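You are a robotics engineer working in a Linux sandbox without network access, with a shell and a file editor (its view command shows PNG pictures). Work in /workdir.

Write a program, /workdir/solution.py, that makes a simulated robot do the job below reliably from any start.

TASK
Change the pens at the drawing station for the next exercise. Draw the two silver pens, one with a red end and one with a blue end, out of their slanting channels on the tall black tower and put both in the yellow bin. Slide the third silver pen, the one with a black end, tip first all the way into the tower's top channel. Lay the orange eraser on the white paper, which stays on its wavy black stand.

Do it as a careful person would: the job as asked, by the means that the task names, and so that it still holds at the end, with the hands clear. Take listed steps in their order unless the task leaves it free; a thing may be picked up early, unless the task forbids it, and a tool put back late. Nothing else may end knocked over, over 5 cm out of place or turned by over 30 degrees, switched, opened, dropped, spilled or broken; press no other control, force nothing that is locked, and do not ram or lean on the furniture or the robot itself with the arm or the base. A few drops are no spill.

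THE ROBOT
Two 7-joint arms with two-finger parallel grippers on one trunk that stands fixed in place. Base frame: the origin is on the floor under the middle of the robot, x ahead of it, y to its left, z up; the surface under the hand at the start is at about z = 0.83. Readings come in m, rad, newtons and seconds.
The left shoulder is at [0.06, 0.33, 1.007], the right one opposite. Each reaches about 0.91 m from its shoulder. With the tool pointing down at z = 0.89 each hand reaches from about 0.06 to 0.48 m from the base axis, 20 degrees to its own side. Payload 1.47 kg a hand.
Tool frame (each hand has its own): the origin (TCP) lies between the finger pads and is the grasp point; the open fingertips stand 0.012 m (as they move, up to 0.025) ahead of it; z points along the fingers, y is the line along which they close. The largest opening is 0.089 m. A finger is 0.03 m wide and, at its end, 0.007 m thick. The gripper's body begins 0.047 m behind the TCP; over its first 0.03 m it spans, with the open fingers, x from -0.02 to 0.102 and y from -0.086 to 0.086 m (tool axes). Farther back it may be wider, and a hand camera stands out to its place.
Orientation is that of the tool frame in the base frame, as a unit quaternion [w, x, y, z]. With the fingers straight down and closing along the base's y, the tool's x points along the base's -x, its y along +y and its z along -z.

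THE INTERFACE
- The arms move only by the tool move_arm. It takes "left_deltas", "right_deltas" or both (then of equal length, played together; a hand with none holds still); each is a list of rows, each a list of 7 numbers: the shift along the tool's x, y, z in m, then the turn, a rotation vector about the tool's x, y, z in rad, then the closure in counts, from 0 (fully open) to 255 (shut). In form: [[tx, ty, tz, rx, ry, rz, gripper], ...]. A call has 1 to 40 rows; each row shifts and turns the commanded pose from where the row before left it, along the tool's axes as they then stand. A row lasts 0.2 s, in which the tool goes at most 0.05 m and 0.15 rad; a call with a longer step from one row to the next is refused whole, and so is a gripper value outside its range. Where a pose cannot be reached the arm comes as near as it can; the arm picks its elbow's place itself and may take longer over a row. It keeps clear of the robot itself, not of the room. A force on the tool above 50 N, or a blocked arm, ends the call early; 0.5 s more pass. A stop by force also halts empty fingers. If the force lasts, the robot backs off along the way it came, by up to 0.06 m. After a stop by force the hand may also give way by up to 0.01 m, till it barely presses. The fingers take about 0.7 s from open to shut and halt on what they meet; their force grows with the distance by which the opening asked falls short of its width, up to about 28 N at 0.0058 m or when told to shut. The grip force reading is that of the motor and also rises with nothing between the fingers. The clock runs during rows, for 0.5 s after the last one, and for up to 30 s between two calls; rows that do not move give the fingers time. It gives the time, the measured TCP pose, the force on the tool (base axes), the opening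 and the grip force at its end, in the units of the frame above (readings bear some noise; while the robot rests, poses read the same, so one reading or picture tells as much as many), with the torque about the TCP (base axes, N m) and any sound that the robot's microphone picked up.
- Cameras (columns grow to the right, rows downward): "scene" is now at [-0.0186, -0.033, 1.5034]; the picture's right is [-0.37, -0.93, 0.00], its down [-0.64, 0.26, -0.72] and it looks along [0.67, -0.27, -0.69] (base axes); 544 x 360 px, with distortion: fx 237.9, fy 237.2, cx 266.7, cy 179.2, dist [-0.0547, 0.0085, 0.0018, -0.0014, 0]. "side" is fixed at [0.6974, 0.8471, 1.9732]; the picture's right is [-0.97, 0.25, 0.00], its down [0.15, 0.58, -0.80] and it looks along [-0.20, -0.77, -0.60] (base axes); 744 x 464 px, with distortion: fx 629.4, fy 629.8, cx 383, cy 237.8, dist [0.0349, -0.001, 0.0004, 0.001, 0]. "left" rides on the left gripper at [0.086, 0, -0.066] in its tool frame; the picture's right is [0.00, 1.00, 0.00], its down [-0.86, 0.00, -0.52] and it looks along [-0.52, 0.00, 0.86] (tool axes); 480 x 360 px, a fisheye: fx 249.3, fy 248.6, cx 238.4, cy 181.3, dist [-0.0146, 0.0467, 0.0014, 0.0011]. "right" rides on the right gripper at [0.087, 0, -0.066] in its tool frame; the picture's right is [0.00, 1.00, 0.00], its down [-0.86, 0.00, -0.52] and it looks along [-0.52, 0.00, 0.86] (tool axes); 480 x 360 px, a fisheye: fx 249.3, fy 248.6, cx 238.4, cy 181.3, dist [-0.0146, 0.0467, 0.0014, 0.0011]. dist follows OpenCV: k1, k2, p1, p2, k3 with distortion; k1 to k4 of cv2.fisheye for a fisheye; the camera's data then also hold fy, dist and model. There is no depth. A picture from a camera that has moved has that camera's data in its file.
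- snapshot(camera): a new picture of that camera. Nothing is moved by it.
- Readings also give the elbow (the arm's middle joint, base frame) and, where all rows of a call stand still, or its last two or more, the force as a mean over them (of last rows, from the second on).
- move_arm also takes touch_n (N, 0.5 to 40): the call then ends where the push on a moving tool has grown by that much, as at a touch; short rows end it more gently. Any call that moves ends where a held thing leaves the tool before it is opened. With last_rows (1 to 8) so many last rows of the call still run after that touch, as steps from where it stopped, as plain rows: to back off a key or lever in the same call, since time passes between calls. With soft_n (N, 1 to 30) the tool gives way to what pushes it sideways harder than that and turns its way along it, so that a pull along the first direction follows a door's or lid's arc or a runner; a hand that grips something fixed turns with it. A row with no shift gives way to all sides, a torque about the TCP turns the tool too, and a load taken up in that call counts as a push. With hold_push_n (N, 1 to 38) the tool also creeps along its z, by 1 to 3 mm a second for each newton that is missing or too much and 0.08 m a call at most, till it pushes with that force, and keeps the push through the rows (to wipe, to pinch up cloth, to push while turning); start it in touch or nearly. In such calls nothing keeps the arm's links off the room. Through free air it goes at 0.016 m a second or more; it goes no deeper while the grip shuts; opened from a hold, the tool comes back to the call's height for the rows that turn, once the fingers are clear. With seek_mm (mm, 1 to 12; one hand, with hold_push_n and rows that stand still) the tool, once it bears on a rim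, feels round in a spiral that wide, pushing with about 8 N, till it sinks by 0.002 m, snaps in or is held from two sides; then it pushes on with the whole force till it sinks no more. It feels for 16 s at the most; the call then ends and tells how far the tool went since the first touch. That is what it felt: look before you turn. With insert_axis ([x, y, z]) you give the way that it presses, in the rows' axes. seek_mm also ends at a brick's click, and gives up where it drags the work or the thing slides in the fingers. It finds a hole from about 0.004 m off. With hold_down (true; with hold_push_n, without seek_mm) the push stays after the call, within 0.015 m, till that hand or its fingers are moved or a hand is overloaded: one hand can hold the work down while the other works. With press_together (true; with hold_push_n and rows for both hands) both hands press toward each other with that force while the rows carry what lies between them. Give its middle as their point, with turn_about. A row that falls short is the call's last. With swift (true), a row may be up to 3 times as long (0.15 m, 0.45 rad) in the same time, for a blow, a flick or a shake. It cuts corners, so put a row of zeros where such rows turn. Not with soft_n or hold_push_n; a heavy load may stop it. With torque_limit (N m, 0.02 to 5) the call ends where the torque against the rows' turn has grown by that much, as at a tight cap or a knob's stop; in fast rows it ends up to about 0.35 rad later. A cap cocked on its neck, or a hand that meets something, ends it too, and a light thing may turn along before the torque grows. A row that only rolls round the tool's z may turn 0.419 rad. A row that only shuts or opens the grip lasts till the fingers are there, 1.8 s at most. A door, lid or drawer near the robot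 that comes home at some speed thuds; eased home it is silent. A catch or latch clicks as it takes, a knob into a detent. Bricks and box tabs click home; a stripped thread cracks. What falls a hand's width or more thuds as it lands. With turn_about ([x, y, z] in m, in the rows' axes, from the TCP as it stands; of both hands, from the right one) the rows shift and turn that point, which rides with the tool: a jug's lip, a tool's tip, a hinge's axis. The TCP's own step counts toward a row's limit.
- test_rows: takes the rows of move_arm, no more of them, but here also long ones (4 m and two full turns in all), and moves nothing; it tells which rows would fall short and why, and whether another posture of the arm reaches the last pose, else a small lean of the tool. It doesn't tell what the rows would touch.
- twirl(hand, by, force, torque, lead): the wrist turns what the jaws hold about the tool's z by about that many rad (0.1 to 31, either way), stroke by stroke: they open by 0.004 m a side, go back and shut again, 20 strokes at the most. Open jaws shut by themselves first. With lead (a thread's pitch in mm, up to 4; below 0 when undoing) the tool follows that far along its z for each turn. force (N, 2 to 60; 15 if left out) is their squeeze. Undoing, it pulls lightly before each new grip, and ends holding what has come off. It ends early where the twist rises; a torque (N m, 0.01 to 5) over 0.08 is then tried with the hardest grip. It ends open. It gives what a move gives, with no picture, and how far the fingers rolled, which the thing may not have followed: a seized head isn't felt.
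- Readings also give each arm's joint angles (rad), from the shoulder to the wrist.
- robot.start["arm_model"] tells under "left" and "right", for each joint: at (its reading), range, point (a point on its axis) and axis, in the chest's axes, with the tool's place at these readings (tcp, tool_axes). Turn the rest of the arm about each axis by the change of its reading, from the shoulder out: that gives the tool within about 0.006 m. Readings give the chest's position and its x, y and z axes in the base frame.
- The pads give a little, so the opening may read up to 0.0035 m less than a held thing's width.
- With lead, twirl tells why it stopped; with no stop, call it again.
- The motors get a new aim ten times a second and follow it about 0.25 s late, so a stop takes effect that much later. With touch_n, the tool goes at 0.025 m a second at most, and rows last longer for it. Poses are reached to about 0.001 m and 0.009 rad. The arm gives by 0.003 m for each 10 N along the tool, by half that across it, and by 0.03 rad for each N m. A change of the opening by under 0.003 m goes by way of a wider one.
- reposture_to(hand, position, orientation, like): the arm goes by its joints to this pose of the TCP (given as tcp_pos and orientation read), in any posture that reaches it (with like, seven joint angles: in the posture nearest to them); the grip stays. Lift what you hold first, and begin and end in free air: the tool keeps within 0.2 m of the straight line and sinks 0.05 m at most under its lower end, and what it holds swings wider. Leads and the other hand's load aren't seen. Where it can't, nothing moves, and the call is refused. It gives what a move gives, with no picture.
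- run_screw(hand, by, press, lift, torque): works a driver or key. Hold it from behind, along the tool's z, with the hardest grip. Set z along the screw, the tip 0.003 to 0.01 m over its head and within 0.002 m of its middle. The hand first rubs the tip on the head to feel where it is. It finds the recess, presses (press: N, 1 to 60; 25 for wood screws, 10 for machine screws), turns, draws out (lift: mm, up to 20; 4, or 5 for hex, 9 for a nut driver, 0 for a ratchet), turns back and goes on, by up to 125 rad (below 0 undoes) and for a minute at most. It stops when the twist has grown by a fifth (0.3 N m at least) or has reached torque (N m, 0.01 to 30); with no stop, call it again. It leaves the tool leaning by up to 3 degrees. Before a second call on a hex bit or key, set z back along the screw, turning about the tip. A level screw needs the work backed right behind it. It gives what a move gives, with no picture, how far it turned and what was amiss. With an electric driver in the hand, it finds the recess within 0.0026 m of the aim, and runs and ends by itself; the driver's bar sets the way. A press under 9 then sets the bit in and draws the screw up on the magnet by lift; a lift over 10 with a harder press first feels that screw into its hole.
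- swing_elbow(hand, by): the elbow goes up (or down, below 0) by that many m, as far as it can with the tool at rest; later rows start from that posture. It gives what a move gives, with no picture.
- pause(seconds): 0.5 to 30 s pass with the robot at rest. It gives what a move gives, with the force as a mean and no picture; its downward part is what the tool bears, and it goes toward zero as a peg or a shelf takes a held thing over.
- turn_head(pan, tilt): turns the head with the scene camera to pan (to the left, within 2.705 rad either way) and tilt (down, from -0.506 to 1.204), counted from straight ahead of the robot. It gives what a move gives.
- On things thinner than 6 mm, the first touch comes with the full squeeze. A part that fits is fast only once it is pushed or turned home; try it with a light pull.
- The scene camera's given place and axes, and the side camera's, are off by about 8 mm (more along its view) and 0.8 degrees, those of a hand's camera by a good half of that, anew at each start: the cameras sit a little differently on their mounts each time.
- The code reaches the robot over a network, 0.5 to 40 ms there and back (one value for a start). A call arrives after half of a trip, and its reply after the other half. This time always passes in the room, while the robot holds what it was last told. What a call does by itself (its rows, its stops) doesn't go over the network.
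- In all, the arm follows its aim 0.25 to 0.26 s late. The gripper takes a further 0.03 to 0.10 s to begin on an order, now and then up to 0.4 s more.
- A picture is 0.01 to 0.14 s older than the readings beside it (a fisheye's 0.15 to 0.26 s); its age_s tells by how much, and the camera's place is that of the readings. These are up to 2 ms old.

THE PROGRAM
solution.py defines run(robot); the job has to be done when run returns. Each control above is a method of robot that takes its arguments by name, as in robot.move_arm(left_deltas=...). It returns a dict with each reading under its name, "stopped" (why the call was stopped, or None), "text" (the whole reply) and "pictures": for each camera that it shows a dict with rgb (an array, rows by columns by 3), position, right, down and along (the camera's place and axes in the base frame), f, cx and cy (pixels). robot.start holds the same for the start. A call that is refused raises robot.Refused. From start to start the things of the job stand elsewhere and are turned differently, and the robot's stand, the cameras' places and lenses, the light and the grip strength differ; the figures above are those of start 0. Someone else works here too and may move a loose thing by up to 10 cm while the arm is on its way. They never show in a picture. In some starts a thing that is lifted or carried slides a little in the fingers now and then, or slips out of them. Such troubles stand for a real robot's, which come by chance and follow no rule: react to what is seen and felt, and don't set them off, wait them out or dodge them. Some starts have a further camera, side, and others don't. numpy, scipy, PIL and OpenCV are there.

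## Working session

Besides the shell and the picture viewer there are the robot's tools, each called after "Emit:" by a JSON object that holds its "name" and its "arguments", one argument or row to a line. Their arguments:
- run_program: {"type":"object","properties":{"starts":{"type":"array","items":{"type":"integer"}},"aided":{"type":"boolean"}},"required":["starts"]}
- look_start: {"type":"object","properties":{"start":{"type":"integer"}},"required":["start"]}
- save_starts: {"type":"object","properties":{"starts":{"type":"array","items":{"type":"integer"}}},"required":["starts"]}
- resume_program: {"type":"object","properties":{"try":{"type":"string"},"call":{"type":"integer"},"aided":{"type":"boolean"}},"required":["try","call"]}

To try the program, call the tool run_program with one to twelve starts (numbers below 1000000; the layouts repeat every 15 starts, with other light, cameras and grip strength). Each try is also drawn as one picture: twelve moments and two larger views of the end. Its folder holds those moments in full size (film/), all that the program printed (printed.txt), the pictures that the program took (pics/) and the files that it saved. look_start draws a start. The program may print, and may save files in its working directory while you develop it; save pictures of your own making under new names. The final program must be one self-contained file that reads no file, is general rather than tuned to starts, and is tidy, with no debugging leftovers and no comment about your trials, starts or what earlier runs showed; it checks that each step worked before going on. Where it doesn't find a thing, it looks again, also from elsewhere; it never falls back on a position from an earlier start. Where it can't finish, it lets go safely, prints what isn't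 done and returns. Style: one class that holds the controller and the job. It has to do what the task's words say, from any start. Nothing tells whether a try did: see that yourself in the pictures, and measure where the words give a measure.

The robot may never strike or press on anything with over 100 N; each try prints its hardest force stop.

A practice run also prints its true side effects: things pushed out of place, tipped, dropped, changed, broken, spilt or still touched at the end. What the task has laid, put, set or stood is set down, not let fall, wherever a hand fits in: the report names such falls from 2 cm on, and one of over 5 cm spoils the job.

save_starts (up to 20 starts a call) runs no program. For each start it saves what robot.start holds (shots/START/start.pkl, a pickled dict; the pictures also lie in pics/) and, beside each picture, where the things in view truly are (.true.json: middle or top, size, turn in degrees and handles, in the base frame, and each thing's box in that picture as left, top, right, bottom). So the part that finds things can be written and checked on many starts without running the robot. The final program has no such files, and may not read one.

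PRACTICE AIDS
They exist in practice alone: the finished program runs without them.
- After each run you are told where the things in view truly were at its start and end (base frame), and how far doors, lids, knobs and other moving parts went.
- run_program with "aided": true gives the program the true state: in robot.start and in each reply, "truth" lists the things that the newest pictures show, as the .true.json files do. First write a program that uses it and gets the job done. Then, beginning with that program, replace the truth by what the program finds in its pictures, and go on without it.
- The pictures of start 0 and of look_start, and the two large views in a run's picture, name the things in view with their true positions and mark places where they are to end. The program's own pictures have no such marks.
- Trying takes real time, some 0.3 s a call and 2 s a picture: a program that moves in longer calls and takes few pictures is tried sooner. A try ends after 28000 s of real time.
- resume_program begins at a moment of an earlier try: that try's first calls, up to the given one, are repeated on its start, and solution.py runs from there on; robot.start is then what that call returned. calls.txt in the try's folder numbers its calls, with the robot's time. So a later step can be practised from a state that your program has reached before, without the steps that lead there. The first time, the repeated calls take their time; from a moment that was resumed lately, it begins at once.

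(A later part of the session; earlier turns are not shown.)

```bash
cd /workdir; cat dev/part1.py
```

```text
"""Change the pens at the drawing station and lay the eraser on the paper.

The right arm does the job and its hand camera finds everything. Lengths are in metres and
angles in degrees unless they are said to be otherwise. A pose is a pair (position, axes).
"""
import itertools

import cv2
import numpy as np
from scipy import ndimage
from scipy.optimize import least_squares
from scipy.spatial.transform import Rotation

UP = np.array([0.0, 0.0, 1.0])

PENS = ("red pen", "blue pen", "black pen")
LOOSE = (*PENS, "eraser")

# The robot.
SHOULDER = np.array([0.06, -0.33, 1.007])
ARM_REACH = 0.635
WRIST_BEHIND_TCP = 0.247
WRIST_ASIDE = 0.076
FULL_OPENING = 0.089
FINGERTIP = 0.024
CAMERA = np.array([0.087, 0.0, -0.066])
USUAL_JOINTS = [0.2, -0.8, 0.0, 2.2, 0.0, 1.4, 0.0]
CLEAR_AIR = np.array([0.29, -0.28, 1.17])
NOMINAL_TABLE = 0.83
CARRY_HEIGHT = 0.25

# A pen, measured from the end face of its square head.
PEN_LENGTH = 0.165
PEN_HEAD = 0.020
PEN_SHAFT = 0.016
PEN_RINGS = 0.1206
PEN_RING_GAP = 0.0052
PEN_SHAFT_GRIP = 0.041
# A lying thing has x along it and z down. The dot on top of a pen's head, from the pen's middle:
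PEN_DOT = np.array([(PEN_HEAD - PEN_LENGTH) / 2, 0, -0.012])

# The tower, in its own axes: x points into the channels, and the origin is where the end face
# of a pen lies when it is all the way in the top channel. A channel is (seat, slope).
CHANNELS = {"top": (np.array([0.0, 0.0, 0.0]), 21.0),
            "middle": (np.array([-0.0005, 0.0, -0.0649]), 16.0)}
CHANNEL_MOUTH = 0.027
TOWER_SCREWS = np.array([[0.0310, 0.0146, -0.0445], [0.1902, 0.0146, -0.0627],
                         [0.0296, 0.0146, -0.1760]])
TOWER_SCREW_SIZE = 0.0083
TOWER_ORIGIN_HEIGHT = 0.3864
TOWER_BOXES = [((0.0, -0.018, -0.08), (0.03, 0.018, 0.02)),
               ((0.02, -0.085, -0.40), (0.12, 0.0, 0.35)),
               ((0.02, -0.018, -0.20), (0.21, 0.018, 0.02)),
               ((0.018, -0.13, -0.40), (0.12, 0.0, -0.34)),
               ((0.02, -0.08, 0.24), (0.17, 0.26, 0.35)),
               ((0.09, 0.17, 0.16), (0.15, 0.23, 0.35))]

# The bin: half its length and width, its height, and the height of its low wall at +x.
BIN_SIZE = (0.114, 0.0725, 0.125, 0.065)
BIN_FLOOR = 0.004

# The eraser is placed by its orange sleeve; its length here allows for the bare end on either side.
ERASER_SIZE = (0.08, 0.022, 0.012)
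ERASER_SLEEVE = 0.040
PAPER_SIZE = (0.21, 0.297)
PAPER_HEIGHT = 0.14

# The station's table, by x and y in the tower's axes. A search point also has the slant of the look.
STATION = ((-0.38, -0.235), (0.35, 0.55))
SEARCH_POINTS = [(-0.06, 0.20, 19), (-0.17, 0.0, 0), (-0.17, 0.24, 0), (-0.02, 0.36, 26),
                 (-0.17, 0.42, 0), (0.03, 0.12, 11), (-0.13, -0.15, 6), (-0.28, 0.08, -9),
                 (0.08, 0.28, 33), (0.08, -0.12, 10)]
FIRST_LOOKS = {"bin": (-0.18, -0.03), "paper": (0.04, 0.33)}
OPEN_TABLE = (-0.17, 0.22)
MID_TABLE = (-0.10, 0.13)

ATTEMPTS = 14
SEARCHES = 4


class PenChanger:
    """The controller of the right arm and the job that it does."""

    def __init__(self, robot):
        self.robot = robot
        self.state = robot.start
        self.opening = FULL_OPENING
        self.mount = np.zeros(6)
        self.table = NOMINAL_TABLE
        self.tower = None
        self.pens_in_tower = {}
        self.places = {}
        self.leads = {}
        self.vain_searches = 0
        self.cargo = None

    # ------------------------------------------------------------------ geometry

    @staticmethod
    def turn(axis, degrees):
        return Rotation.from_euler(axis, degrees, degrees=True).as_matrix()

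    @staticmethod
    def bearing(vector):
        return np.degrees(np.arctan2(vector[1], vector[0]))

    @staticmethod
    def nearest_angle(angle, reference):
        return reference + (angle - reference + 180) % 360 - 180

    def downward(self, yaw, lean=0.0, roll=0.0):
        """Axes with z down and x along yaw; a lean swings z out toward x."""
        flipped = np.diag([1.0, -1.0, -1.0])
        return self.turn("z", yaw) @ flipped @ self.turn("x", roll) @ self.turn("y", lean)

    def shifts(self, sizes):
        return [size * self.turn("z", yaw)[:, 0] for size in sizes for yaw in range(0, 360, 30)]

    def yaw_of(self, axes):
        """The part of a turn away from downward(0) that is about the vertical."""
        quaternion = Rotation.from_matrix(axes @ self.downward(0).T).as_quat()
        return self.nearest_angle(2 * np.degrees(np.arctan2(quaternion[2], quaternion[3])), 0)

    def by_tower(self, *offset):
        return self.tower[0] + self.tower[1] @ offset

    def channel_pose(self, channel):
        """The seat of a channel, with axes that have x into it and z toward its far wall."""
        seat, slope = CHANNELS[channel]
        return self.by_tower(*seat), self.tower[1] @ self.turn("y", slope) @ self.turn("x", 90)

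    # ------------------------------------------------------------------ arm and gripper

    def command(self, control, **arguments):
        self.state = getattr(self.robot, control)(**arguments)

    def pose(self):
        w, x, y, z = self.state["right_orientation"]
        return np.array(self.state["right_tcp_pos"]), Rotation.from_quat([x, y, z, w]).as_matrix()

    def is_at(self, position, axes):
        here, here_axes = self.pose()
        return (np.linalg.norm(here - position) < 0.008
                and Rotation.from_matrix(here_axes.T @ axes).magnitude() < 0.05)

    def closure(self):
        return 255 * (1 - self.opening / FULL_OPENING)

    def grip(self, opening):
        self.opening = opening
        self.command("move_arm", right_deltas=[[0, 0, 0, 0, 0, 0, self.closure()]])

    def holds(self):
        return self.opening == 0 and self.state["right_gripper_width"] > 0.006

    def pivot(self):
        """The point in the tool's axes about which the hand turns: the middle of its load."""
        return self.cargo["pose"][0] if self.cargo else np.zeros(3)

    def load_centre(self):
        position, axes = self.pose()
        return position + axes @ self.pivot()

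    def path(self, start, goal, wrist_turn, step):
        """Poses that take the pivot along a straight line and keep the last joint from winding past its end."""
        first = self.nearest_angle(self.yaw_of(start[1]), self.bearing(start[0] - SHOULDER) - wrist_turn)
        last = self.nearest_angle(self.yaw_of(goal[1]), self.bearing(goal[0] - SHOULDER))
        if abs(self.nearest_angle(last - first, 0)) < 17:
            last = self.nearest_angle(last, first)
        upright = self.turn("z", -first) @ start[1]
        swing = Rotation.from_matrix(upright.T @ self.turn("z", -last) @ goal[1]).as_rotvec()
        angle = np.linalg.norm(swing) + np.radians(abs(last - first))
        pivot = self.pivot()
        origin, end = start[0] + start[1] @ pivot, goal[0] + goal[1] @ pivot
        length = np.linalg.norm(end - origin) + angle * np.linalg.norm(pivot)
        poses = []
        for share in np.linspace(0, 1, int(np.ceil(max(1, length / step, angle / 0.14))) + 1):
            axes = (self.turn("z", first + share * (last - first)) @ upright
                    @ Rotation.from_rotvec(share * swing).as_matrix())
            poses.append((origin + share * (end - origin) - axes @ pivot, axes))
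        return poses

    def path_to(self, goal, step=0.04):
        return self.path(self.pose(), goal, np.degrees(self.state["right_joint angles"][6]), step)

    def move(self, position, axes=None, step=0.04, **guard):
        """Go straight to a pose; tells whether the hand got there unhindered."""
        axes = self.pose()[1] if axes is None else axes
        for _ in range(2):
            poses = self.path_to((position, axes), step)
            rows = [[*(a[1].T @ (b[0] - a[0])).tolist(),
                     *Rotation.from_matrix(a[1].T @ b[1]).as_rotvec().tolist(), self.closure()]
                    for a, b in zip(poses, poses[1:])]
            for first in range(0, len(rows), 40):
                self.command("move_arm", right_deltas=rows[first:first + 40], **guard)
                if self.state["stopped"]:
                    break
            if "left the tool" not in (self.state["stopped"] or "") or self.cargo:
                break
        return not self.state["stopped"] and self.is_at(position, axes)

    def touched(self):
        return "force" in (self.state["stopped"] or "")

    def settle(self, position, axes):
        """Take out the small error that a longer move leaves."""
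        for _ in range(2):
            if np.linalg.norm(self.pose()[0] - position) > 0.0008:
                self.move(position, axes, touch_n=8)

    def back_away(self, distance):
        position, axes = self.pose()
        self.move(position - distance * axes[:, 2], step=0.025)

    def rise(self, toward=None):
        """Go up to the carrying height, after a step aside where something is overhead.

        Toward a point, that step goes as near to it as there is room for, so that a load stays
        low until it is well away from the table's edge.
        """
        position, axes = self.pose()
        top = np.r_[position[:2], self.table + CARRY_HEIGHT]
        if position[2] > top[2] - 0.01:
            return
        asides = [np.zeros(3)] + self.shifts((0.03, 0.06, 0.1))
        way = None if toward is None else np.r_[(toward - self.load_centre())[:2], 0]
        if way is not None:
            asides += [way + aside for aside in asides]

        def merit(aside):
            line = np.vstack([np.linspace(position, position + aside, 9)[1:],
                              np.linspace(position, top, 10)[1:] + aside])
            room = self.margin([(point, axes) for point in line])
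            if way is None:
                return min(room, 0.003)
            return 5 * min(room, 0) + min(room, 0.012) - np.linalg.norm(way - aside) / 30

        aside = max(asides, key=merit)
        if aside.any():
            self.move(position + aside, step=0.025)
            self.check_cargo()
        self.move(top + aside, step=0.03)

    def raise_elbow(self):
        try:
            self.command("swing_elbow", hand="right", by=0.3)
        except self.robot.Refused:
            pass

    def check_cargo(self):
        if self.cargo and not self.holds():
            name, self.cargo = self.cargo["name"], None
            self.leads[name] = self.pose()[0]
            raise RuntimeError(f"the {name} slipped out of the fingers")

    def reach(self, position, axes):
        """Go to a pose in free air, with the elbow up."""
        for _ in range(3):
            arrived = self.move(position, axes)
            self.check_cargo()
            if self.touched():
                raise RuntimeError("the hand met something on its way")
            if not arrived or self.state["right_elbow"][2] < SHOULDER[2] + 0.26:
                self.raise_elbow()
            if arrived:
                return
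        raise RuntimeError("the arm does not reach a pose")

    def travel(self, position, axes):
        """Go to a pose in free air, after unwinding the arm if its shoulder or wrist has turned over."""
        self.rise()
        joints = self.state["right_joint angles"]
        if joints[5] < -0.1 or (max(abs(joints[0]), abs(joints[2])) > 2.3 and not self.cargo):
            self.unwind()
        self.go_round(position, axes)

    def unwind(self):
        axes = self.downward(0, 22)
        x, y, z, w = Rotation.from_matrix(axes).as_quat().tolist()
        try:
            self.go_round(CLEAR_AIR, axes)
        except RuntimeError:
            if np.linalg.norm(self.pose()[0] - CLEAR_AIR) > 0.05:
                raise
        try:
            self.command("reposture_to", hand="right", position=CLEAR_AIR.tolist(),
                         orientation=[w, x, y, z], like=USUAL_JOINTS)
        except self.robot.Refused:
            pass
        self.check_cargo()

    def go_round(self, position, axes):
        """Go straight to a pose, or round by the open side of the tower where that is safer."""
        here, goal, pivot = self.pose(), (position, axes), self.pivot()
        detours = [[]]
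        if self.tower:
            detours += [[(position + axes @ pivot, here[1])], [(here[0] + here[1] @ pivot, axes)]]
            for back in (self.by_tower(-0.16, 0.05, -0.1), self.by_tower(-0.21, 0.05, -0.05)):
                detours += [[(back, axes)], [(back, here[1]), (back, axes)]]
        routes = [[(point - hand @ pivot, hand) for point, hand in detour] + [goal] for detour in detours]
        wrist_turn = np.degrees(self.state["right_joint angles"][6])
        ends = min(0.03, self.margin([here, goal]))
        margins = []
        for route in routes:
            poses = self.path(here, route[0], wrist_turn, 0.04)
            for start, end in zip(route, route[1:]):
                poses += self.path(start, end, 0, 0.04)
            margins.append(min(self.margin(poses) - ends, -0.005))
            if margins[-1] == -0.005:
                break
        for waypoint in routes[int(np.argmax(margins))]:
            self.reach(*waypoint)

    # ------------------------------------------------------------------ room for the hand

    @staticmethod
    def hand_balls(opening):
        """The fingers, their knuckles, the body, the camera and the wrist as rows of (x, y, z, radius)."""
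        half = opening / 2
        balls = [(x, half + 0.0035, 0.019, 0.005) for x in (-0.01, 0.01)]
        balls += [(x, half + 0.006, z, 0.007) for x in (-0.008, 0.008) for z in (0.005, -0.015)]
        balls += [(0, 0.021 + half, -0.035, 0.011), (0, 0.041 + 0.9 * half, -0.045 - 0.25 * half, 0.01)]
        balls += [(x, 0.034, -0.063, 0.015) for x in (-0.01, 0.01)]
        balls += [(0, 0.022, -0.085, 0.028), (0, 0.019, -0.11, 0.031), (0, 0.013, -0.14, 0.036)]
        balls += [(-0.038, 0, -0.102, 0.024), (0.058, 0, -0.11, 0.016), (0.094, 0, -0.083, 0.022)]
        balls += [(0, 0.008, -0.175, 0.044), (0, 0, -0.215, 0.05), (0, 0, -0.26, 0.06)]
        return np.vstack([balls, np.array(balls) * [1, -1, 1, 1]])

    @staticmethod
    def size_of(name):
        return np.array(ERASER_SIZE if name == "eraser" else (PEN_LENGTH, 0.018, 0.018))

    def is_on_stand(self, point):
        if "paper" not in self.places:
            return False
        centre, axes = self.places["paper"]
        return (np.abs((point - centre) @ axes) < (0.14, 0.185, 0.06)).all()

    def obstacles(self, but):
        """Boxes (pose, lower corner, upper corner) round all that has been found, but some things."""
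        boxes = [(self.tower, *box) for box in TOWER_BOXES] if self.tower else []
        boxes.append(((self.table * UP, np.eye(3)), (-2, -2, -1), (2, 2, -0.008)))
        for name, place in self.places.items():
            if name == "bin":
                x, y, high, low = BIN_SIZE
                x, y, wall = x + 0.003, y + 0.003, 0.006
                corners = [((-x, -y, -high), (x, wall - y, 0)), ((-x, y - wall, -high), (x, y, 0)),
                           ((-x, -y, -high), (wall - x, y, 0)), ((x - wall, -y, -low), (x, y, 0)),
                           ((-x, -y, -high), (0.015 - x, y, 0.02 - high))]
            elif name == "paper":
                corners = [((-0.105, -0.06, 0.025), (0.105, 0.06, PAPER_HEIGHT))]
                if not any(self.is_on_stand(self.places[thing][0]) for thing in but if thing in self.places):
                    corners.append(((-0.115, -0.165, -0.03), (0.115, 0.165, 0.025)))
            else:
                corners = [(-self.size_of(name) / 2, self.size_of(name) / 2)]
            if name not in but:
                boxes += [(place, *box) for box in corners]
        return boxes

    def margin(self, poses, opening=None, but=(), load=None):
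        """The least room that the hand and its load have at these poses, or that the arm has to spare."""
        balls = self.hand_balls(opening or self.state["right_gripper_width"])
        load = load or self.cargo
        if load:
            centre, axes = load["pose"]
            along = np.linspace(-1, 1, 9) * (self.size_of(load["name"])[0] / 2 - 0.008)
            balls = np.vstack([balls, np.c_[centre + np.outer(along, axes[:, 0]), np.full(9, 0.008)]])
        points = np.array([position + balls[:, :3] @ axes.T for position, axes in poses])
        least = min(self.spare_reach(*pose) for pose in poses)
        for (origin, axes), lower, upper in self.obstacles(but):
            local = (points - origin) @ axes
            outside = np.maximum(np.subtract(lower, local), local - upper)
            distance = np.linalg.norm(np.maximum(outside, 0), axis=2) + np.minimum(outside.max(axis=2), 0)
            least = min(least, (distance - balls[:, 3]).min())
        return least

    @staticmethod
    def spare_reach(position, axes):
        wrist = position - WRIST_BEHIND_TCP * axes[:, 2] - SHOULDER
        along = wrist @ axes[:, 2]
        across = np.linalg.norm(wrist - along * axes[:, 2]) - WRIST_ASIDE
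        return ARM_REACH + 0.01 - np.hypot(along, across)

    @staticmethod
    def cramp(position, axes):
        """How far a pose is into the zone where the wrist straightens out or the elbow folds up."""
        wrist = position - WRIST_BEHIND_TCP * axes[:, 2] - SHOULDER
        return max(0, wrist @ axes[:, 2], 0.27 - np.linalg.norm(wrist))

    def approach(self, position, axes, slanting):
        """The poses (overhead, near, there) on the way down to a pose by the table."""
        near = position - 0.11 * (axes[:, 2] if slanting else -UP)
        overhead = np.r_[near[:2], max(near[2], self.table + CARRY_HEIGHT)]
        return [(overhead, axes), (near, axes), (position, axes)]

    def rank(self, options, opening, slanting, but, least_room):
        """The options (cost, pose, ...) that there is room for, the cheapest first.

        Tight room, a wound wrist and a cramped arm add to the cost.
        """
        ranked = []
        for cost, (position, axes), *rest in options:
            overhead, near, there = (pose[0] for pose in self.approach(position, axes, slanting))
            line = np.vstack([np.linspace(overhead, near, 7), np.linspace(near, there, 9)])
            room = self.margin([(point, axes) for point in line], opening, but)
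            cost += 400 * max(0, 0.008 - room) + 2000 * max(0, -room)
            cost += max(0, self.winding(position, axes) - 150) / 2 + 10 * self.cramp(position, axes)
            if room > least_room:
                ranked.append((cost, (position, axes), *rest))
        return sorted(ranked, key=lambda option: option[0])

    def best_option(self, options, opening, but=()):
        """The best of some options for coming straight down."""
        ranked = self.rank(options, opening, False, but, -0.012)
        if not ranked:
            raise RuntimeError("there is no room for the hand")
        return ranked[0]

    def winding(self, position, axes):
        """About how far the last joint is from the middle of its range at a pose."""
        return abs(self.nearest_angle(self.yaw_of(axes) - self.bearing(position - SHOULDER), 0))
```

```bash
cd /workdir; cat dev/part2.py
```

```text
    # ------------------------------------------------------------------ the hand camera

    def look(self):
        """A picture taken at rest."""
        self.command("pause", seconds=0.5)
        return self.develop(self.robot.snapshot(camera="right")["pictures"]["right"])

    @staticmethod
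    def develop(picture):
        """A picture's layers, without its colour cast; the camera blurs colour more than it blurs brightness."""
        rgb = picture["rgb"].astype(np.float32)
        grey = rgb.mean(axis=2)
        plain = (grey > 40) & (grey < 235) & (np.ptp(rgb, axis=2) < 0.55 * grey)
        if plain.any():
            cast = np.median(rgb[plain] / grey[plain, None], axis=0)
            detail = grey - cv2.GaussianBlur(grey, (0, 0), 1.2)
            rgb = np.maximum(rgb + (cast - 1) * detail[..., None], 0) / cast
        red, green, blue = np.moveaxis(rgb, 2, 0)
        total = red + green + blue + 60
        axes = Rotation.from_matrix(np.c_[picture["right"], picture["down"], picture["along"]])
        return {"position": np.array(picture["position"]), "axes": axes.as_matrix(),
                "lens": np.array([[picture["f"], 0, picture["cx"]], [0, picture["fy"], picture["cy"]],
                                  [0, 0, 1]]),
                "dist": np.array(picture["dist"], float), "grey": grey, "white": rgb.min(axis=2),
                "r": red, "g": green, "b": blue,
                "red": (red - green - np.abs(green - blue)) / total,
                "blue": (blue - np.maximum(red, green)) / total,
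                "yellow": (green - blue - np.maximum(red - green, 0) / 2) / total,
                "orange": np.minimum(1.5 * (red - green) - 0.5 * (green - blue), 3 * (green - blue)) / total}

    def eye(self, view):
        """The camera's pose, corrected for how it sits on its mount."""
        return (view["position"] + view["axes"] @ self.mount[:3],
                view["axes"] @ Rotation.from_rotvec(self.mount[3:]).as_matrix())

    def project(self, view, points):
        position, axes = self.eye(view)
        local = (np.asarray(points) - position) @ axes
        radius = np.linalg.norm(local[..., :2], axis=-1) + 1e-12
        angle = np.arctan2(radius, local[..., 2])
        bent = angle * np.polyval([*view["dist"][::-1], 1], np.minimum(angle, 1.4) ** 2)
        return local[..., :2] * (bent / radius)[..., None] * np.diag(view["lens"])[:2] + view["lens"][:2, 2]

    def ray(self, view, pixel):
        flat = cv2.fisheye.undistortPoints(np.array([[pixel[:2]]], float), view["lens"], view["dist"])
        position, axes = self.eye(view)
        return position, axes @ [*flat[0, 0], 1]

    def at_height(self, view, pixel, height):
        position, direction = self.ray(view, pixel)
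        return position + direction * (height - position[2]) / direction[2]

    def sample(self, view, layer, points):
        """A layer of the picture where these points show in it; NaN where they don't."""
        pixels = self.project(view, points)
        return ndimage.map_coordinates(view[layer], [pixels[..., 1], pixels[..., 0]], order=1, cval=np.nan)

    @staticmethod
    def grid(centre, half_size, step, axes=np.eye(3)):
        """Points on a square in the x-y plane of some axes; the first index runs along y, the second along x."""
        x, y = np.meshgrid(*2 * [np.arange(-half_size, half_size + step / 2, step)])
        return np.stack([x, y, 0 * x], axis=-1) @ axes.T + centre

    @staticmethod
    def coloured_spots(view, colour):
        """Rows of (column, row, area) of the small red or blue patches in a picture."""
        tint = cv2.GaussianBlur(view[colour], (0, 0), 0.7)
        labels, _ = ndimage.label(tint > (0.07 if colour == "red" else 0.04))
        spots = []
        for number, box in enumerate(ndimage.find_objects(labels), 1):
            values = tint[box] * (labels[box] == number)
            weights = np.clip(values / values.max() - 0.35, 0, 0.3) / 0.3
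            if 4 <= weights.sum() <= 600:
                row, column = ndimage.center_of_mass(weights)
                spots.append((box[1].start + column, box[0].start + row, weights.sum()))
        return np.reshape(spots, (-1, 3))

    @staticmethod
    def bright_studs(view):
        """Rows of (column, row, area) of the small bright discs on a dark ground."""
        grey = cv2.resize(view["grey"], None, fx=2, fy=2, interpolation=cv2.INTER_CUBIC)
        ground = ndimage.grey_opening(cv2.GaussianBlur(grey, (0, 0), 1), size=45)
        mask = ndimage.binary_fill_holes((grey > ground + 45) & (ground < 120))
        _, _, stats, middles = cv2.connectedComponentsWithStats(mask.astype(np.uint8))
        width, height, area = stats[:, 2:].T
        discs = ((area > 25) & (area < 1500) & (area > 0.55 * width * height)
                 & (np.maximum(width, height) < 2.2 * np.minimum(width, height)))
        return np.c_[(middles[discs] - 0.5) / 2, area[discs] / 4]

    # ------------------------------------------------------------------ finding the tower

    def spot_pen_ends(self, view):
        """The red and blue end dots, one over the other: (place of the upper, {channel: (colour, pixel)})."""
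        best, best_area = None, 0
        spots = {colour: self.coloured_spots(view, colour) for colour in ("red", "blue")}
        height = self.table + TOWER_ORIGIN_HEIGHT
        for upper, lower in itertools.permutations(spots):
            for high, low in itertools.product(spots[upper], spots[lower]):
                place = self.at_height(view, high, height)
                under = self.at_height(view, low, height + CHANNELS["middle"][0][2])
                sight = place - self.eye(view)[0]
                size = np.sqrt(max(high[2], low[2])) * np.linalg.norm(sight) / view["lens"][0, 0]
                area = high[2] * low[2]
                if (sight @ view["axes"][:, 2] > 0 and np.linalg.norm(sight) < 0.6 and 0.004 < size < 0.016
                        and np.linalg.norm((place - under)[:2]) < 0.025 and area > best_area):
                    best, best_area = (place, {"top": (upper, high[:2]), "middle": (lower, low[:2])}), area
        return best

    def fit_tower(self, sightings):
        """Fit the tower's pose and the camera's mount to sightings (view, tower point, pixel).

        A pen has some play across its channel, so each end dot gets an offset of its own.
        Returns the largest error in pixels.
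        """
        def errors(values):
            self.mount = values[:6].copy()
            self.tower = values[6:9].copy(), self.turn("z", np.degrees(values[9]))
            misses = []
            for view, point, pixel in sightings:
                play = sum(offset for offset, (seat, _) in zip(values[10:], CHANNELS.values()) if point is seat)
                misses.append(self.project(view, self.by_tower(*point + [0, play, 0])) - pixel)
            return np.r_[np.ravel(misses) / 0.35, values[:6] / 0.005, values[9] / 0.3, values[10:] / 0.002]

        guess = np.r_[self.mount, self.tower[0], np.radians(self.bearing(self.tower[1][:, 0])), 0, 0]
        fit = least_squares(errors, guess, x_scale=0.001)
        return 0.35 * np.abs(errors(fit.x)[:2 * len(sightings)]).max()

    def spot_screws(self, view, gate, yaws):
        """Sightings of the screws on the tower's side, for the best of some further turns of the tower."""
        studs = self.bright_studs(view)[:, :2]
        best, best_miss = [], np.inf
        for yaw in yaws if len(studs) else ():
            pixels = self.project(view, self.tower[0] + TOWER_SCREWS @ (self.turn("z", yaw) @ self.tower[1]).T)
            misses = np.linalg.norm(pixels[:, None] - studs, axis=2)
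            total = np.minimum(misses.min(axis=1), gate).sum()
            if total < best_miss:
                best_miss = total
                best = [(view, screw, studs[miss.argmin()])
                        for screw, miss in zip(TOWER_SCREWS, misses) if miss.min() < gate]
        return best

    def spot_first_screw(self, view):
        """The sighting of the screw by the channels' mouths, told by its size where it is seen face on."""
        screw, studs = self.by_tower(*TOWER_SCREWS[0]), self.bright_studs(view)
        sizes = np.sqrt(studs[:, 2]) * np.linalg.norm(screw - self.eye(view)[0]) / view["lens"][0, 0]
        misses = np.linalg.norm(studs[:, :2] - self.project(view, screw), axis=1)
        misses[np.abs(sizes / TOWER_SCREW_SIZE - 1) > 0.2] = np.inf
        return [(view, TOWER_SCREWS[0], studs[k, :2]) for k in np.argsort(misses)[:1] if misses[k] < 100]

    def measure_tower(self, shift):
        """Look at the tower from in front, at a slant and from the side; tells whether the views agree."""
        sightings = []
        for offset, yaw, lean in (((-0.11, 0.025, -0.02), -15, 55), ((-0.06, 0.095, -0.04), -45, 63)):
            self.reach(self.by_tower(*offset + shift), self.tower[1] @ self.downward(yaw, lean))
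            view = self.look()
            ends = self.spot_pen_ends(view)
            if ends is None:
                return False
            self.tower = ends[0], self.tower[1]
            self.pens_in_tower = {f"{colour} pen": channel for channel, (colour, _) in ends[1].items()}
            sightings += [(view, CHANNELS[channel][0], pixel) for channel, (_, pixel) in ends[1].items()]
        self.fit_tower(sightings)
        screws = self.spot_screws(view, 12, range(-25, 26))
        sightings += screws
        if len(screws) < 2 or self.fit_tower(sightings) > 1:
            return False
        self.reach(self.by_tower(*(-0.03, 0.08, -0.01) + shift), self.channel_pose("top")[1])
        view = self.look()
        first = self.spot_first_screw(view)
        return (bool(first) and self.fit_tower(sightings + first) < 1
                and self.fit_tower(sightings + self.spot_screws(view, 6, [0])) < 1)

    def find_tower(self):
        self.reach(np.array([0.33, -0.30, max(1.28, self.pose()[0][2])]), self.downward(0))
        looks = [(0.36, -0.30, -25), (0.34, -0.42, -10), (0.36, -0.18, -10), (0.30, -0.45, -45), (0.30, -0.15, 20)]
        shifts = [(0, 0, 0), (-0.015, 0.01, 0.012), (-0.02, 0.015, -0.012)]
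        for (x, y, yaw), shift in zip(2 * looks, itertools.cycle(shifts)):
            self.mount, self.tower = np.zeros(6), None
            self.reach(np.array([x, y, self.table + 0.47]), self.downward(yaw, 57))
            ends = self.spot_pen_ends(self.look())
            if ends is not None:
                self.tower = ends[0], np.eye(3)
                if self.measure_tower(np.array(shift)):
                    self.table = self.tower[0][2] - TOWER_ORIGIN_HEIGHT
                    return
        self.tower = None
        raise RuntimeError("the tower with its two pens was not found")

    # ------------------------------------------------------------------ finding the other things

    def spot_bin(self, view):
        """The bin's pose, from fitting its outline to the yellow in a picture."""
        eye, step = self.eye(view)[0], 0.003
        grid = self.grid(np.r_[eye[:2], self.table], 0.6, step)
        tint, pixels = self.sample(view, "yellow", grid), self.project(view, grid)
        if self.cargo:
            tint[np.abs(pixels[..., 0] - view["lens"][0, 2]) < 36] = np.nan
        labels, count = ndimage.label(ndimage.binary_opening(tint > 0.09, iterations=2))
        sizes = np.bincount(labels.ravel())[1:]
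        if count == 0 or sizes.max() * step ** 2 < (0.005 if self.cargo else 0.012):
            return None
        patches = np.isin(labels, 1 + np.flatnonzero(sizes > 0.1 * sizes.max()))
        yellow = ndimage.binary_fill_holes((tint > 0.09) & ndimage.binary_dilation(patches, iterations=3))
        maybe_hidden = (self.sample(view, "grey", grid) < 55) | (pixels[..., 1] > 320)
        against = np.nan_to_num(np.clip((0.07 - tint) / 0.03, 0, 1)) * np.where(maybe_hidden, 0.2, 1)
        votes = np.where(yellow, 1, -against).astype(np.float32)
        x, y, high, low = BIN_SIZE
        floor = np.array([(x, y, 0), (-x, y, 0), (-x, -y, 0), (x, -y, 0)])
        faces = np.array([floor] + [[a, b, b + UP * height, a + UP * height] for a, b, height
                                    in zip(floor, np.roll(floor, -1, axis=0), (high, high, high, low))])

        def agreement(values):
            corners = faces @ self.turn("z", values[2]).T + [*values[:2], self.table]
            shadow = eye[:2] + (corners - eye)[..., :2] * (self.table - eye[2]) / (corners - eye)[..., 2:]
            outline = np.zeros(votes.shape, np.uint8)
            for face in (shadow - grid[0, 0, :2]) / step:
                cv2.fillConvexPoly(outline, np.round(16 * face).astype(np.int32), 1, shift=4)
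            return cv2.mean(votes, outline)[0] * cv2.countNonZero(outline) / yellow.sum()

        def climb(values, strides):
            score = agreement(values)
            for stride in strides:
                moves = np.vstack([np.eye(3), -np.eye(3)]) * [stride, stride, 400 * stride]
                while True:
                    scores = [agreement(values + move) for move in moves]
                    if max(scores) <= score:
                        break
                    score, values = max(scores), values + moves[np.argmax(scores)]
            return score, values

        middle = eye[:2] + (grid[yellow].mean(axis=0) - eye)[:2] * (1 - high / 2 / (eye[2] - self.table))
        rough = sorted((climb(np.r_[middle, yaw], (0.02, 0.008)) for yaw in range(0, 360, 30)), key=lambda fit: -fit[0])
        fits = [climb(values + [0, 0, flip], (0.004, 0.002, 0.001)) for _, values in rough[:2] for flip in (0, 180)]
        score, values = max(fits, key=lambda fit: fit[0])
        return (np.r_[values[:2], self.table], self.downward(values[2])) if score > 0.75 else None

    def head_dots(self, view, name, centre, radius, axes=np.eye(3)):
        """(place, contrast) of what looks like the dot on a pen's head, in a plane round a centre.

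        A dot is darker than a ring round it on all sides, and is tinted against all of that ring.
        """
        grid = self.grid(centre, radius, 0.001, axes)
        middle = np.log(cv2.GaussianBlur(np.dstack([self.sample(view, layer, grid) for layer in "rgb"]),
                                         (0, 0), 1) + 15)
        ring = np.array([np.roll(middle, (round(6.5 * np.cos(angle)), round(6.5 * np.sin(angle))), (0, 1))
                         for angle in np.arange(8) * np.pi / 4])
        red, green, blue = np.moveaxis(np.nan_to_num(middle - ring), 3, 0)
        darkness = -green.mean(axis=0)
        contrast = darkness - 3 * green.std(axis=0)
        tints = {"red pen": red - green - 0.055 - 0.06 * darkness, "blue pen": blue - red - 0.025 - 0.04 * darkness}
        fits = green.max(axis=0) < -0.17
        if name in tints:
            tint = tints[name].mean(axis=0) - tints[name].std(axis=0)
            fits &= tint > 0
            contrast = np.minimum(contrast + 2.5 * tint, 2 * darkness)
        elif name == "black pen":
            untinted = np.maximum(*(tint.mean(axis=0) for tint in tints.values())) < 0.015 * self.vain_searches
            fits = (green.max(axis=0) < -0.22) & untinted & (middle[..., 1] + darkness > np.log(80))
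        peaks = np.argwhere(fits & (contrast == ndimage.maximum_filter(contrast, 9)) & (contrast > 0.1))
        dots = []
        for row, column in sorted(peaks, key=lambda peak: -contrast[tuple(peak)])[:20]:
            window = np.s_[max(row - 4, 0):row + 5, max(column - 4, 0):column + 5]
            weights = np.maximum(darkness[window] - darkness[row, column] / 2, 0)
            dots.append((np.tensordot(weights, grid[window]) / weights.sum(), contrast[row, column]))
        return dots

    def shaft_scores(self, view, dot, axes, yaws):
        """For each direction from a head's dot: (how well a shaft shows there, how sharp its edges are).

        A shaft is a bright ridge between dark flanks on plain ground, and it stops at the pen's ends.
        """
        along = np.r_[np.linspace(-0.05, -0.028, 8), np.linspace(0.018, 0.112, 24), np.linspace(0.168, 0.19, 8)]
        x, y = np.meshgrid(along, np.linspace(-0.027, 0.027, 37), indexing="ij")
        strip = np.stack([x, y, np.full_like(x, 0.008)], axis=-1)
        grey = self.sample(view, "grey", np.array([dot + strip @ (axes @ self.turn("z", yaw)).T for yaw in yaws]))
        profiles = np.median(np.log(grey + 15).reshape(len(yaws), 5, 8, -1), axis=2)
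        middle = profiles[..., 9:28]
        flanks = np.maximum(np.minimum.accumulate(middle, axis=2),
                            np.minimum.accumulate(middle[..., ::-1], axis=2)[..., ::-1])
        ridges = np.nan_to_num((middle - flanks)[..., 5:14].max(axis=2))
        ridge = (ridges[:, 1:4].min(axis=1) + np.median(ridges[:, 1:4], axis=1)) / 2 - ridges[:, ::4].max(axis=1)
        slopes = np.nan_to_num(np.diff(profiles[:, 1:4], axis=2), nan=0.1)
        sides = np.abs([slopes[..., :7], slopes[..., -7:]]).mean(axis=(2, 3))
        clutter = 0.02 + sides.min(axis=0) + 0.3 * sides.max(axis=0)
        return np.sqrt(np.maximum(ridge, 0)) / clutter, (slopes[..., 9:27].mean(axis=1) ** 2).sum(axis=1)

    def spot_pen(self, view, name, plane, radius):
        """The pose of a pen that lies in the x-y plane of a pose, with its head within a radius."""
        centre, axes = plane
        best, best_score = None, 4
        yaws = np.arange(0, 360, 2.5)
        for dot, contrast in self.head_dots(view, name, centre + PEN_DOT[2] * axes[:, 2], radius, axes):
            scores = self.shaft_scores(view, dot, axes, yaws)[0] * np.sqrt(min(contrast, 0.7))
            if scores.max() > best_score:
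                best, best_score = (dot, yaws[scores.argmax()]), scores.max()
        if best is None:
            return None
        dot, yaws = best[0], best[1] + np.arange(-5, 5.1, 0.25)
        axes = axes @ self.turn("z", yaws[self.shaft_scores(view, dot, axes, yaws)[1].argmax()])
        return dot - axes @ PEN_DOT, axes

    def triangulate(self, name, sightings):
        """A thing's pose in space, from pairs (the camera's place, the pose that the thing seems to have)."""
        mark = -ERASER_SIZE[2] / 2 * UP if name == "eraser" else PEN_DOT
        eyes = np.array([eye for eye, _ in sightings])
        rays = np.array([centre + axes @ mark for _, (centre, axes) in sightings]) - eyes
        rays /= np.linalg.norm(rays, axis=1, keepdims=True)
        across = np.eye(3) - rays[:, :, None] * rays[:, None]
        point = np.linalg.solve(across.sum(axis=0), np.einsum("nij,nj->i", across, eyes))
        seeming = np.array([axes[:, 0] for _, (_, axes) in sightings])
        along = seeming[0]
        if name != "eraser":
            normals = np.cross(rays, seeming)
            along = np.linalg.svd(normals)[2][-1]
            along *= np.sign(along @ seeming[0])
            if (seeming @ seeming[0]).min() < 0.85 or np.abs(normals @ along).max() > 0.06:
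                return None
        slope = np.degrees(np.arcsin(along[2]))
        lift = point[2] + mark[2] - self.size_of(name)[2] / 2 - self.table
        rests = lift > -0.012 and -0.025 < lift + min(0, 0.15 * along[2]) < 0.05
        miss = np.linalg.norm(np.einsum("nij,nj->ni", across, point - eyes), axis=1).max()
        if miss > 0.004 or not (rests or self.is_on_stand(point)):
            return None
        if abs(slope) < 6 and lift < 0.012:
            slope, point = 0, point - lift * UP
        axes = self.downward(self.bearing(along), slope)
        return point - axes @ mark, axes

    def spot_eraser(self, view, centre, radius):
        """The pose of the eraser, if it lies at the height of a centre and within a radius of it."""
        step = 0.001
        grid = self.grid(centre + UP * ERASER_SIZE[2] / 2, radius, step)
        orange = cv2.GaussianBlur(np.nan_to_num(self.sample(view, "orange", grid)), (0, 0), 1.5)
        best, best_miss = None, 1
        for level in (0.04, 0.07, 0.11):
            mask = cv2.morphologyEx((orange > level).astype(np.uint8), cv2.MORPH_CLOSE, np.ones((5, 5)))
            for contour in cv2.findContours(mask, cv2.RETR_EXTERNAL, cv2.CHAIN_APPROX_NONE)[0]:
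                middle, sides, angle = cv2.minAreaRect(contour)
                length, width = step * max(sides), step * min(sides)
                fill = cv2.contourArea(contour) / max(sides[0] * sides[1], 1)
                miss = max(abs(length - ERASER_SLEEVE) / 0.012, abs(width - ERASER_SIZE[1]) / 0.012, (1 - fill) / 0.3)
                if miss < best_miss and np.percentile(cv2.getRectSubPix(orange, (13, 13), middle), 75) > 0.11:
                    best, best_miss = (middle, angle + 90 * (sides[1] > sides[0])), miss
        if best is None:
            return None
        return grid[0, 0] + np.r_[step * np.array(best[0]), -ERASER_SIZE[2] / 2], self.downward(best[1])

    def spot_paper(self, view):
        """The pose of the paper: a white patch of its size at the stand's height."""
        step = 0.003
        grid = self.grid(np.r_[self.eye(view)[0][:2], self.table + PAPER_HEIGHT], 0.6, step)
        white = ndimage.grey_closing(np.nan_to_num(self.sample(view, "white", grid)), size=3)
        best, best_miss = None, 1
        for level in range(100, 250, 8):
            mask = cv2.morphologyEx((white > level).astype(np.uint8), cv2.MORPH_OPEN, np.ones((9, 9)))
            for contour in cv2.findContours(mask, cv2.RETR_EXTERNAL, cv2.CHAIN_APPROX_SIMPLE)[0]:
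                middle, sides, angle = cv2.minAreaRect(contour)
                fill = cv2.contourArea(contour) / max(sides[0] * sides[1], 1)
                miss = max(*np.abs(step * np.sort(sides) - PAPER_SIZE) / 0.05, (1 - fill) / 0.2)
                if miss < best_miss:
                    best, best_miss = (middle, angle + 90 * (sides[0] > sides[1])), miss
        return best and (grid[0, 0] + step * np.r_[best[0], 0], self.downward(best[1]))

    def spot_pen_in_hand(self):
        """Measure a pen held by its shaft, from its rings and its dot; tells which pen it is, if it sits well."""
        view, (position, axes) = self.look(), self.pose()
        eye = (self.eye(view)[0] - position) @ axes
        name, depth, step = self.cargo["name"], self.cargo["pose"][0][2], 0.0002
        x, y = np.meshgrid(np.arange(0.05, 0.115, step), np.linspace(-0.004, 0.004, 9), indexing="ij")
        top = np.stack([x, y, np.full_like(x, depth - PEN_SHAFT / 2)], axis=-1)
        grey = np.log(self.sample(view, "grey", position + top @ axes.T) + 15)
        lines = np.minimum(np.roll(grey, 9, axis=0), np.roll(grey, -9, axis=0)) - grey
        gap = round(PEN_RING_GAP / 2 / step)
        pairs = np.nan_to_num(np.minimum(np.roll(lines, gap, axis=0), np.roll(lines, -gap, axis=0))).mean(axis=1)
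        if pairs.max() < 0.15:
            return None
        end = top[pairs.argmax(), 4, 0] - PEN_RINGS
        expected = np.array([end + PEN_HEAD / 2, 0, depth - PEN_HEAD / 2])
        dots = [dot for dot, contrast in self.head_dots(view, None, position + axes @ expected, 0.025, axes)
                if abs((dot - position) @ axes[:, 1]) < 0.005 and contrast > 0.15]
        if dots:
            patch, sight = self.grid(dots[0], 0.001, 0.001, axes), (dots[0] - position) @ axes - eye
            tint, colour = max((self.sample(view, colour, patch).mean(), colour) for colour in ("red", "blue"))
            name = f"{colour} pen" if tint > 0.06 else "black pen"
            depth = eye[2] + sight[2] * (expected - eye)[0] / sight[0] + PEN_HEAD / 2
        self.cargo["pose"] = np.array([end + PEN_LENGTH / 2, 0, depth]), self.cargo["pose"][1]
        return name
```

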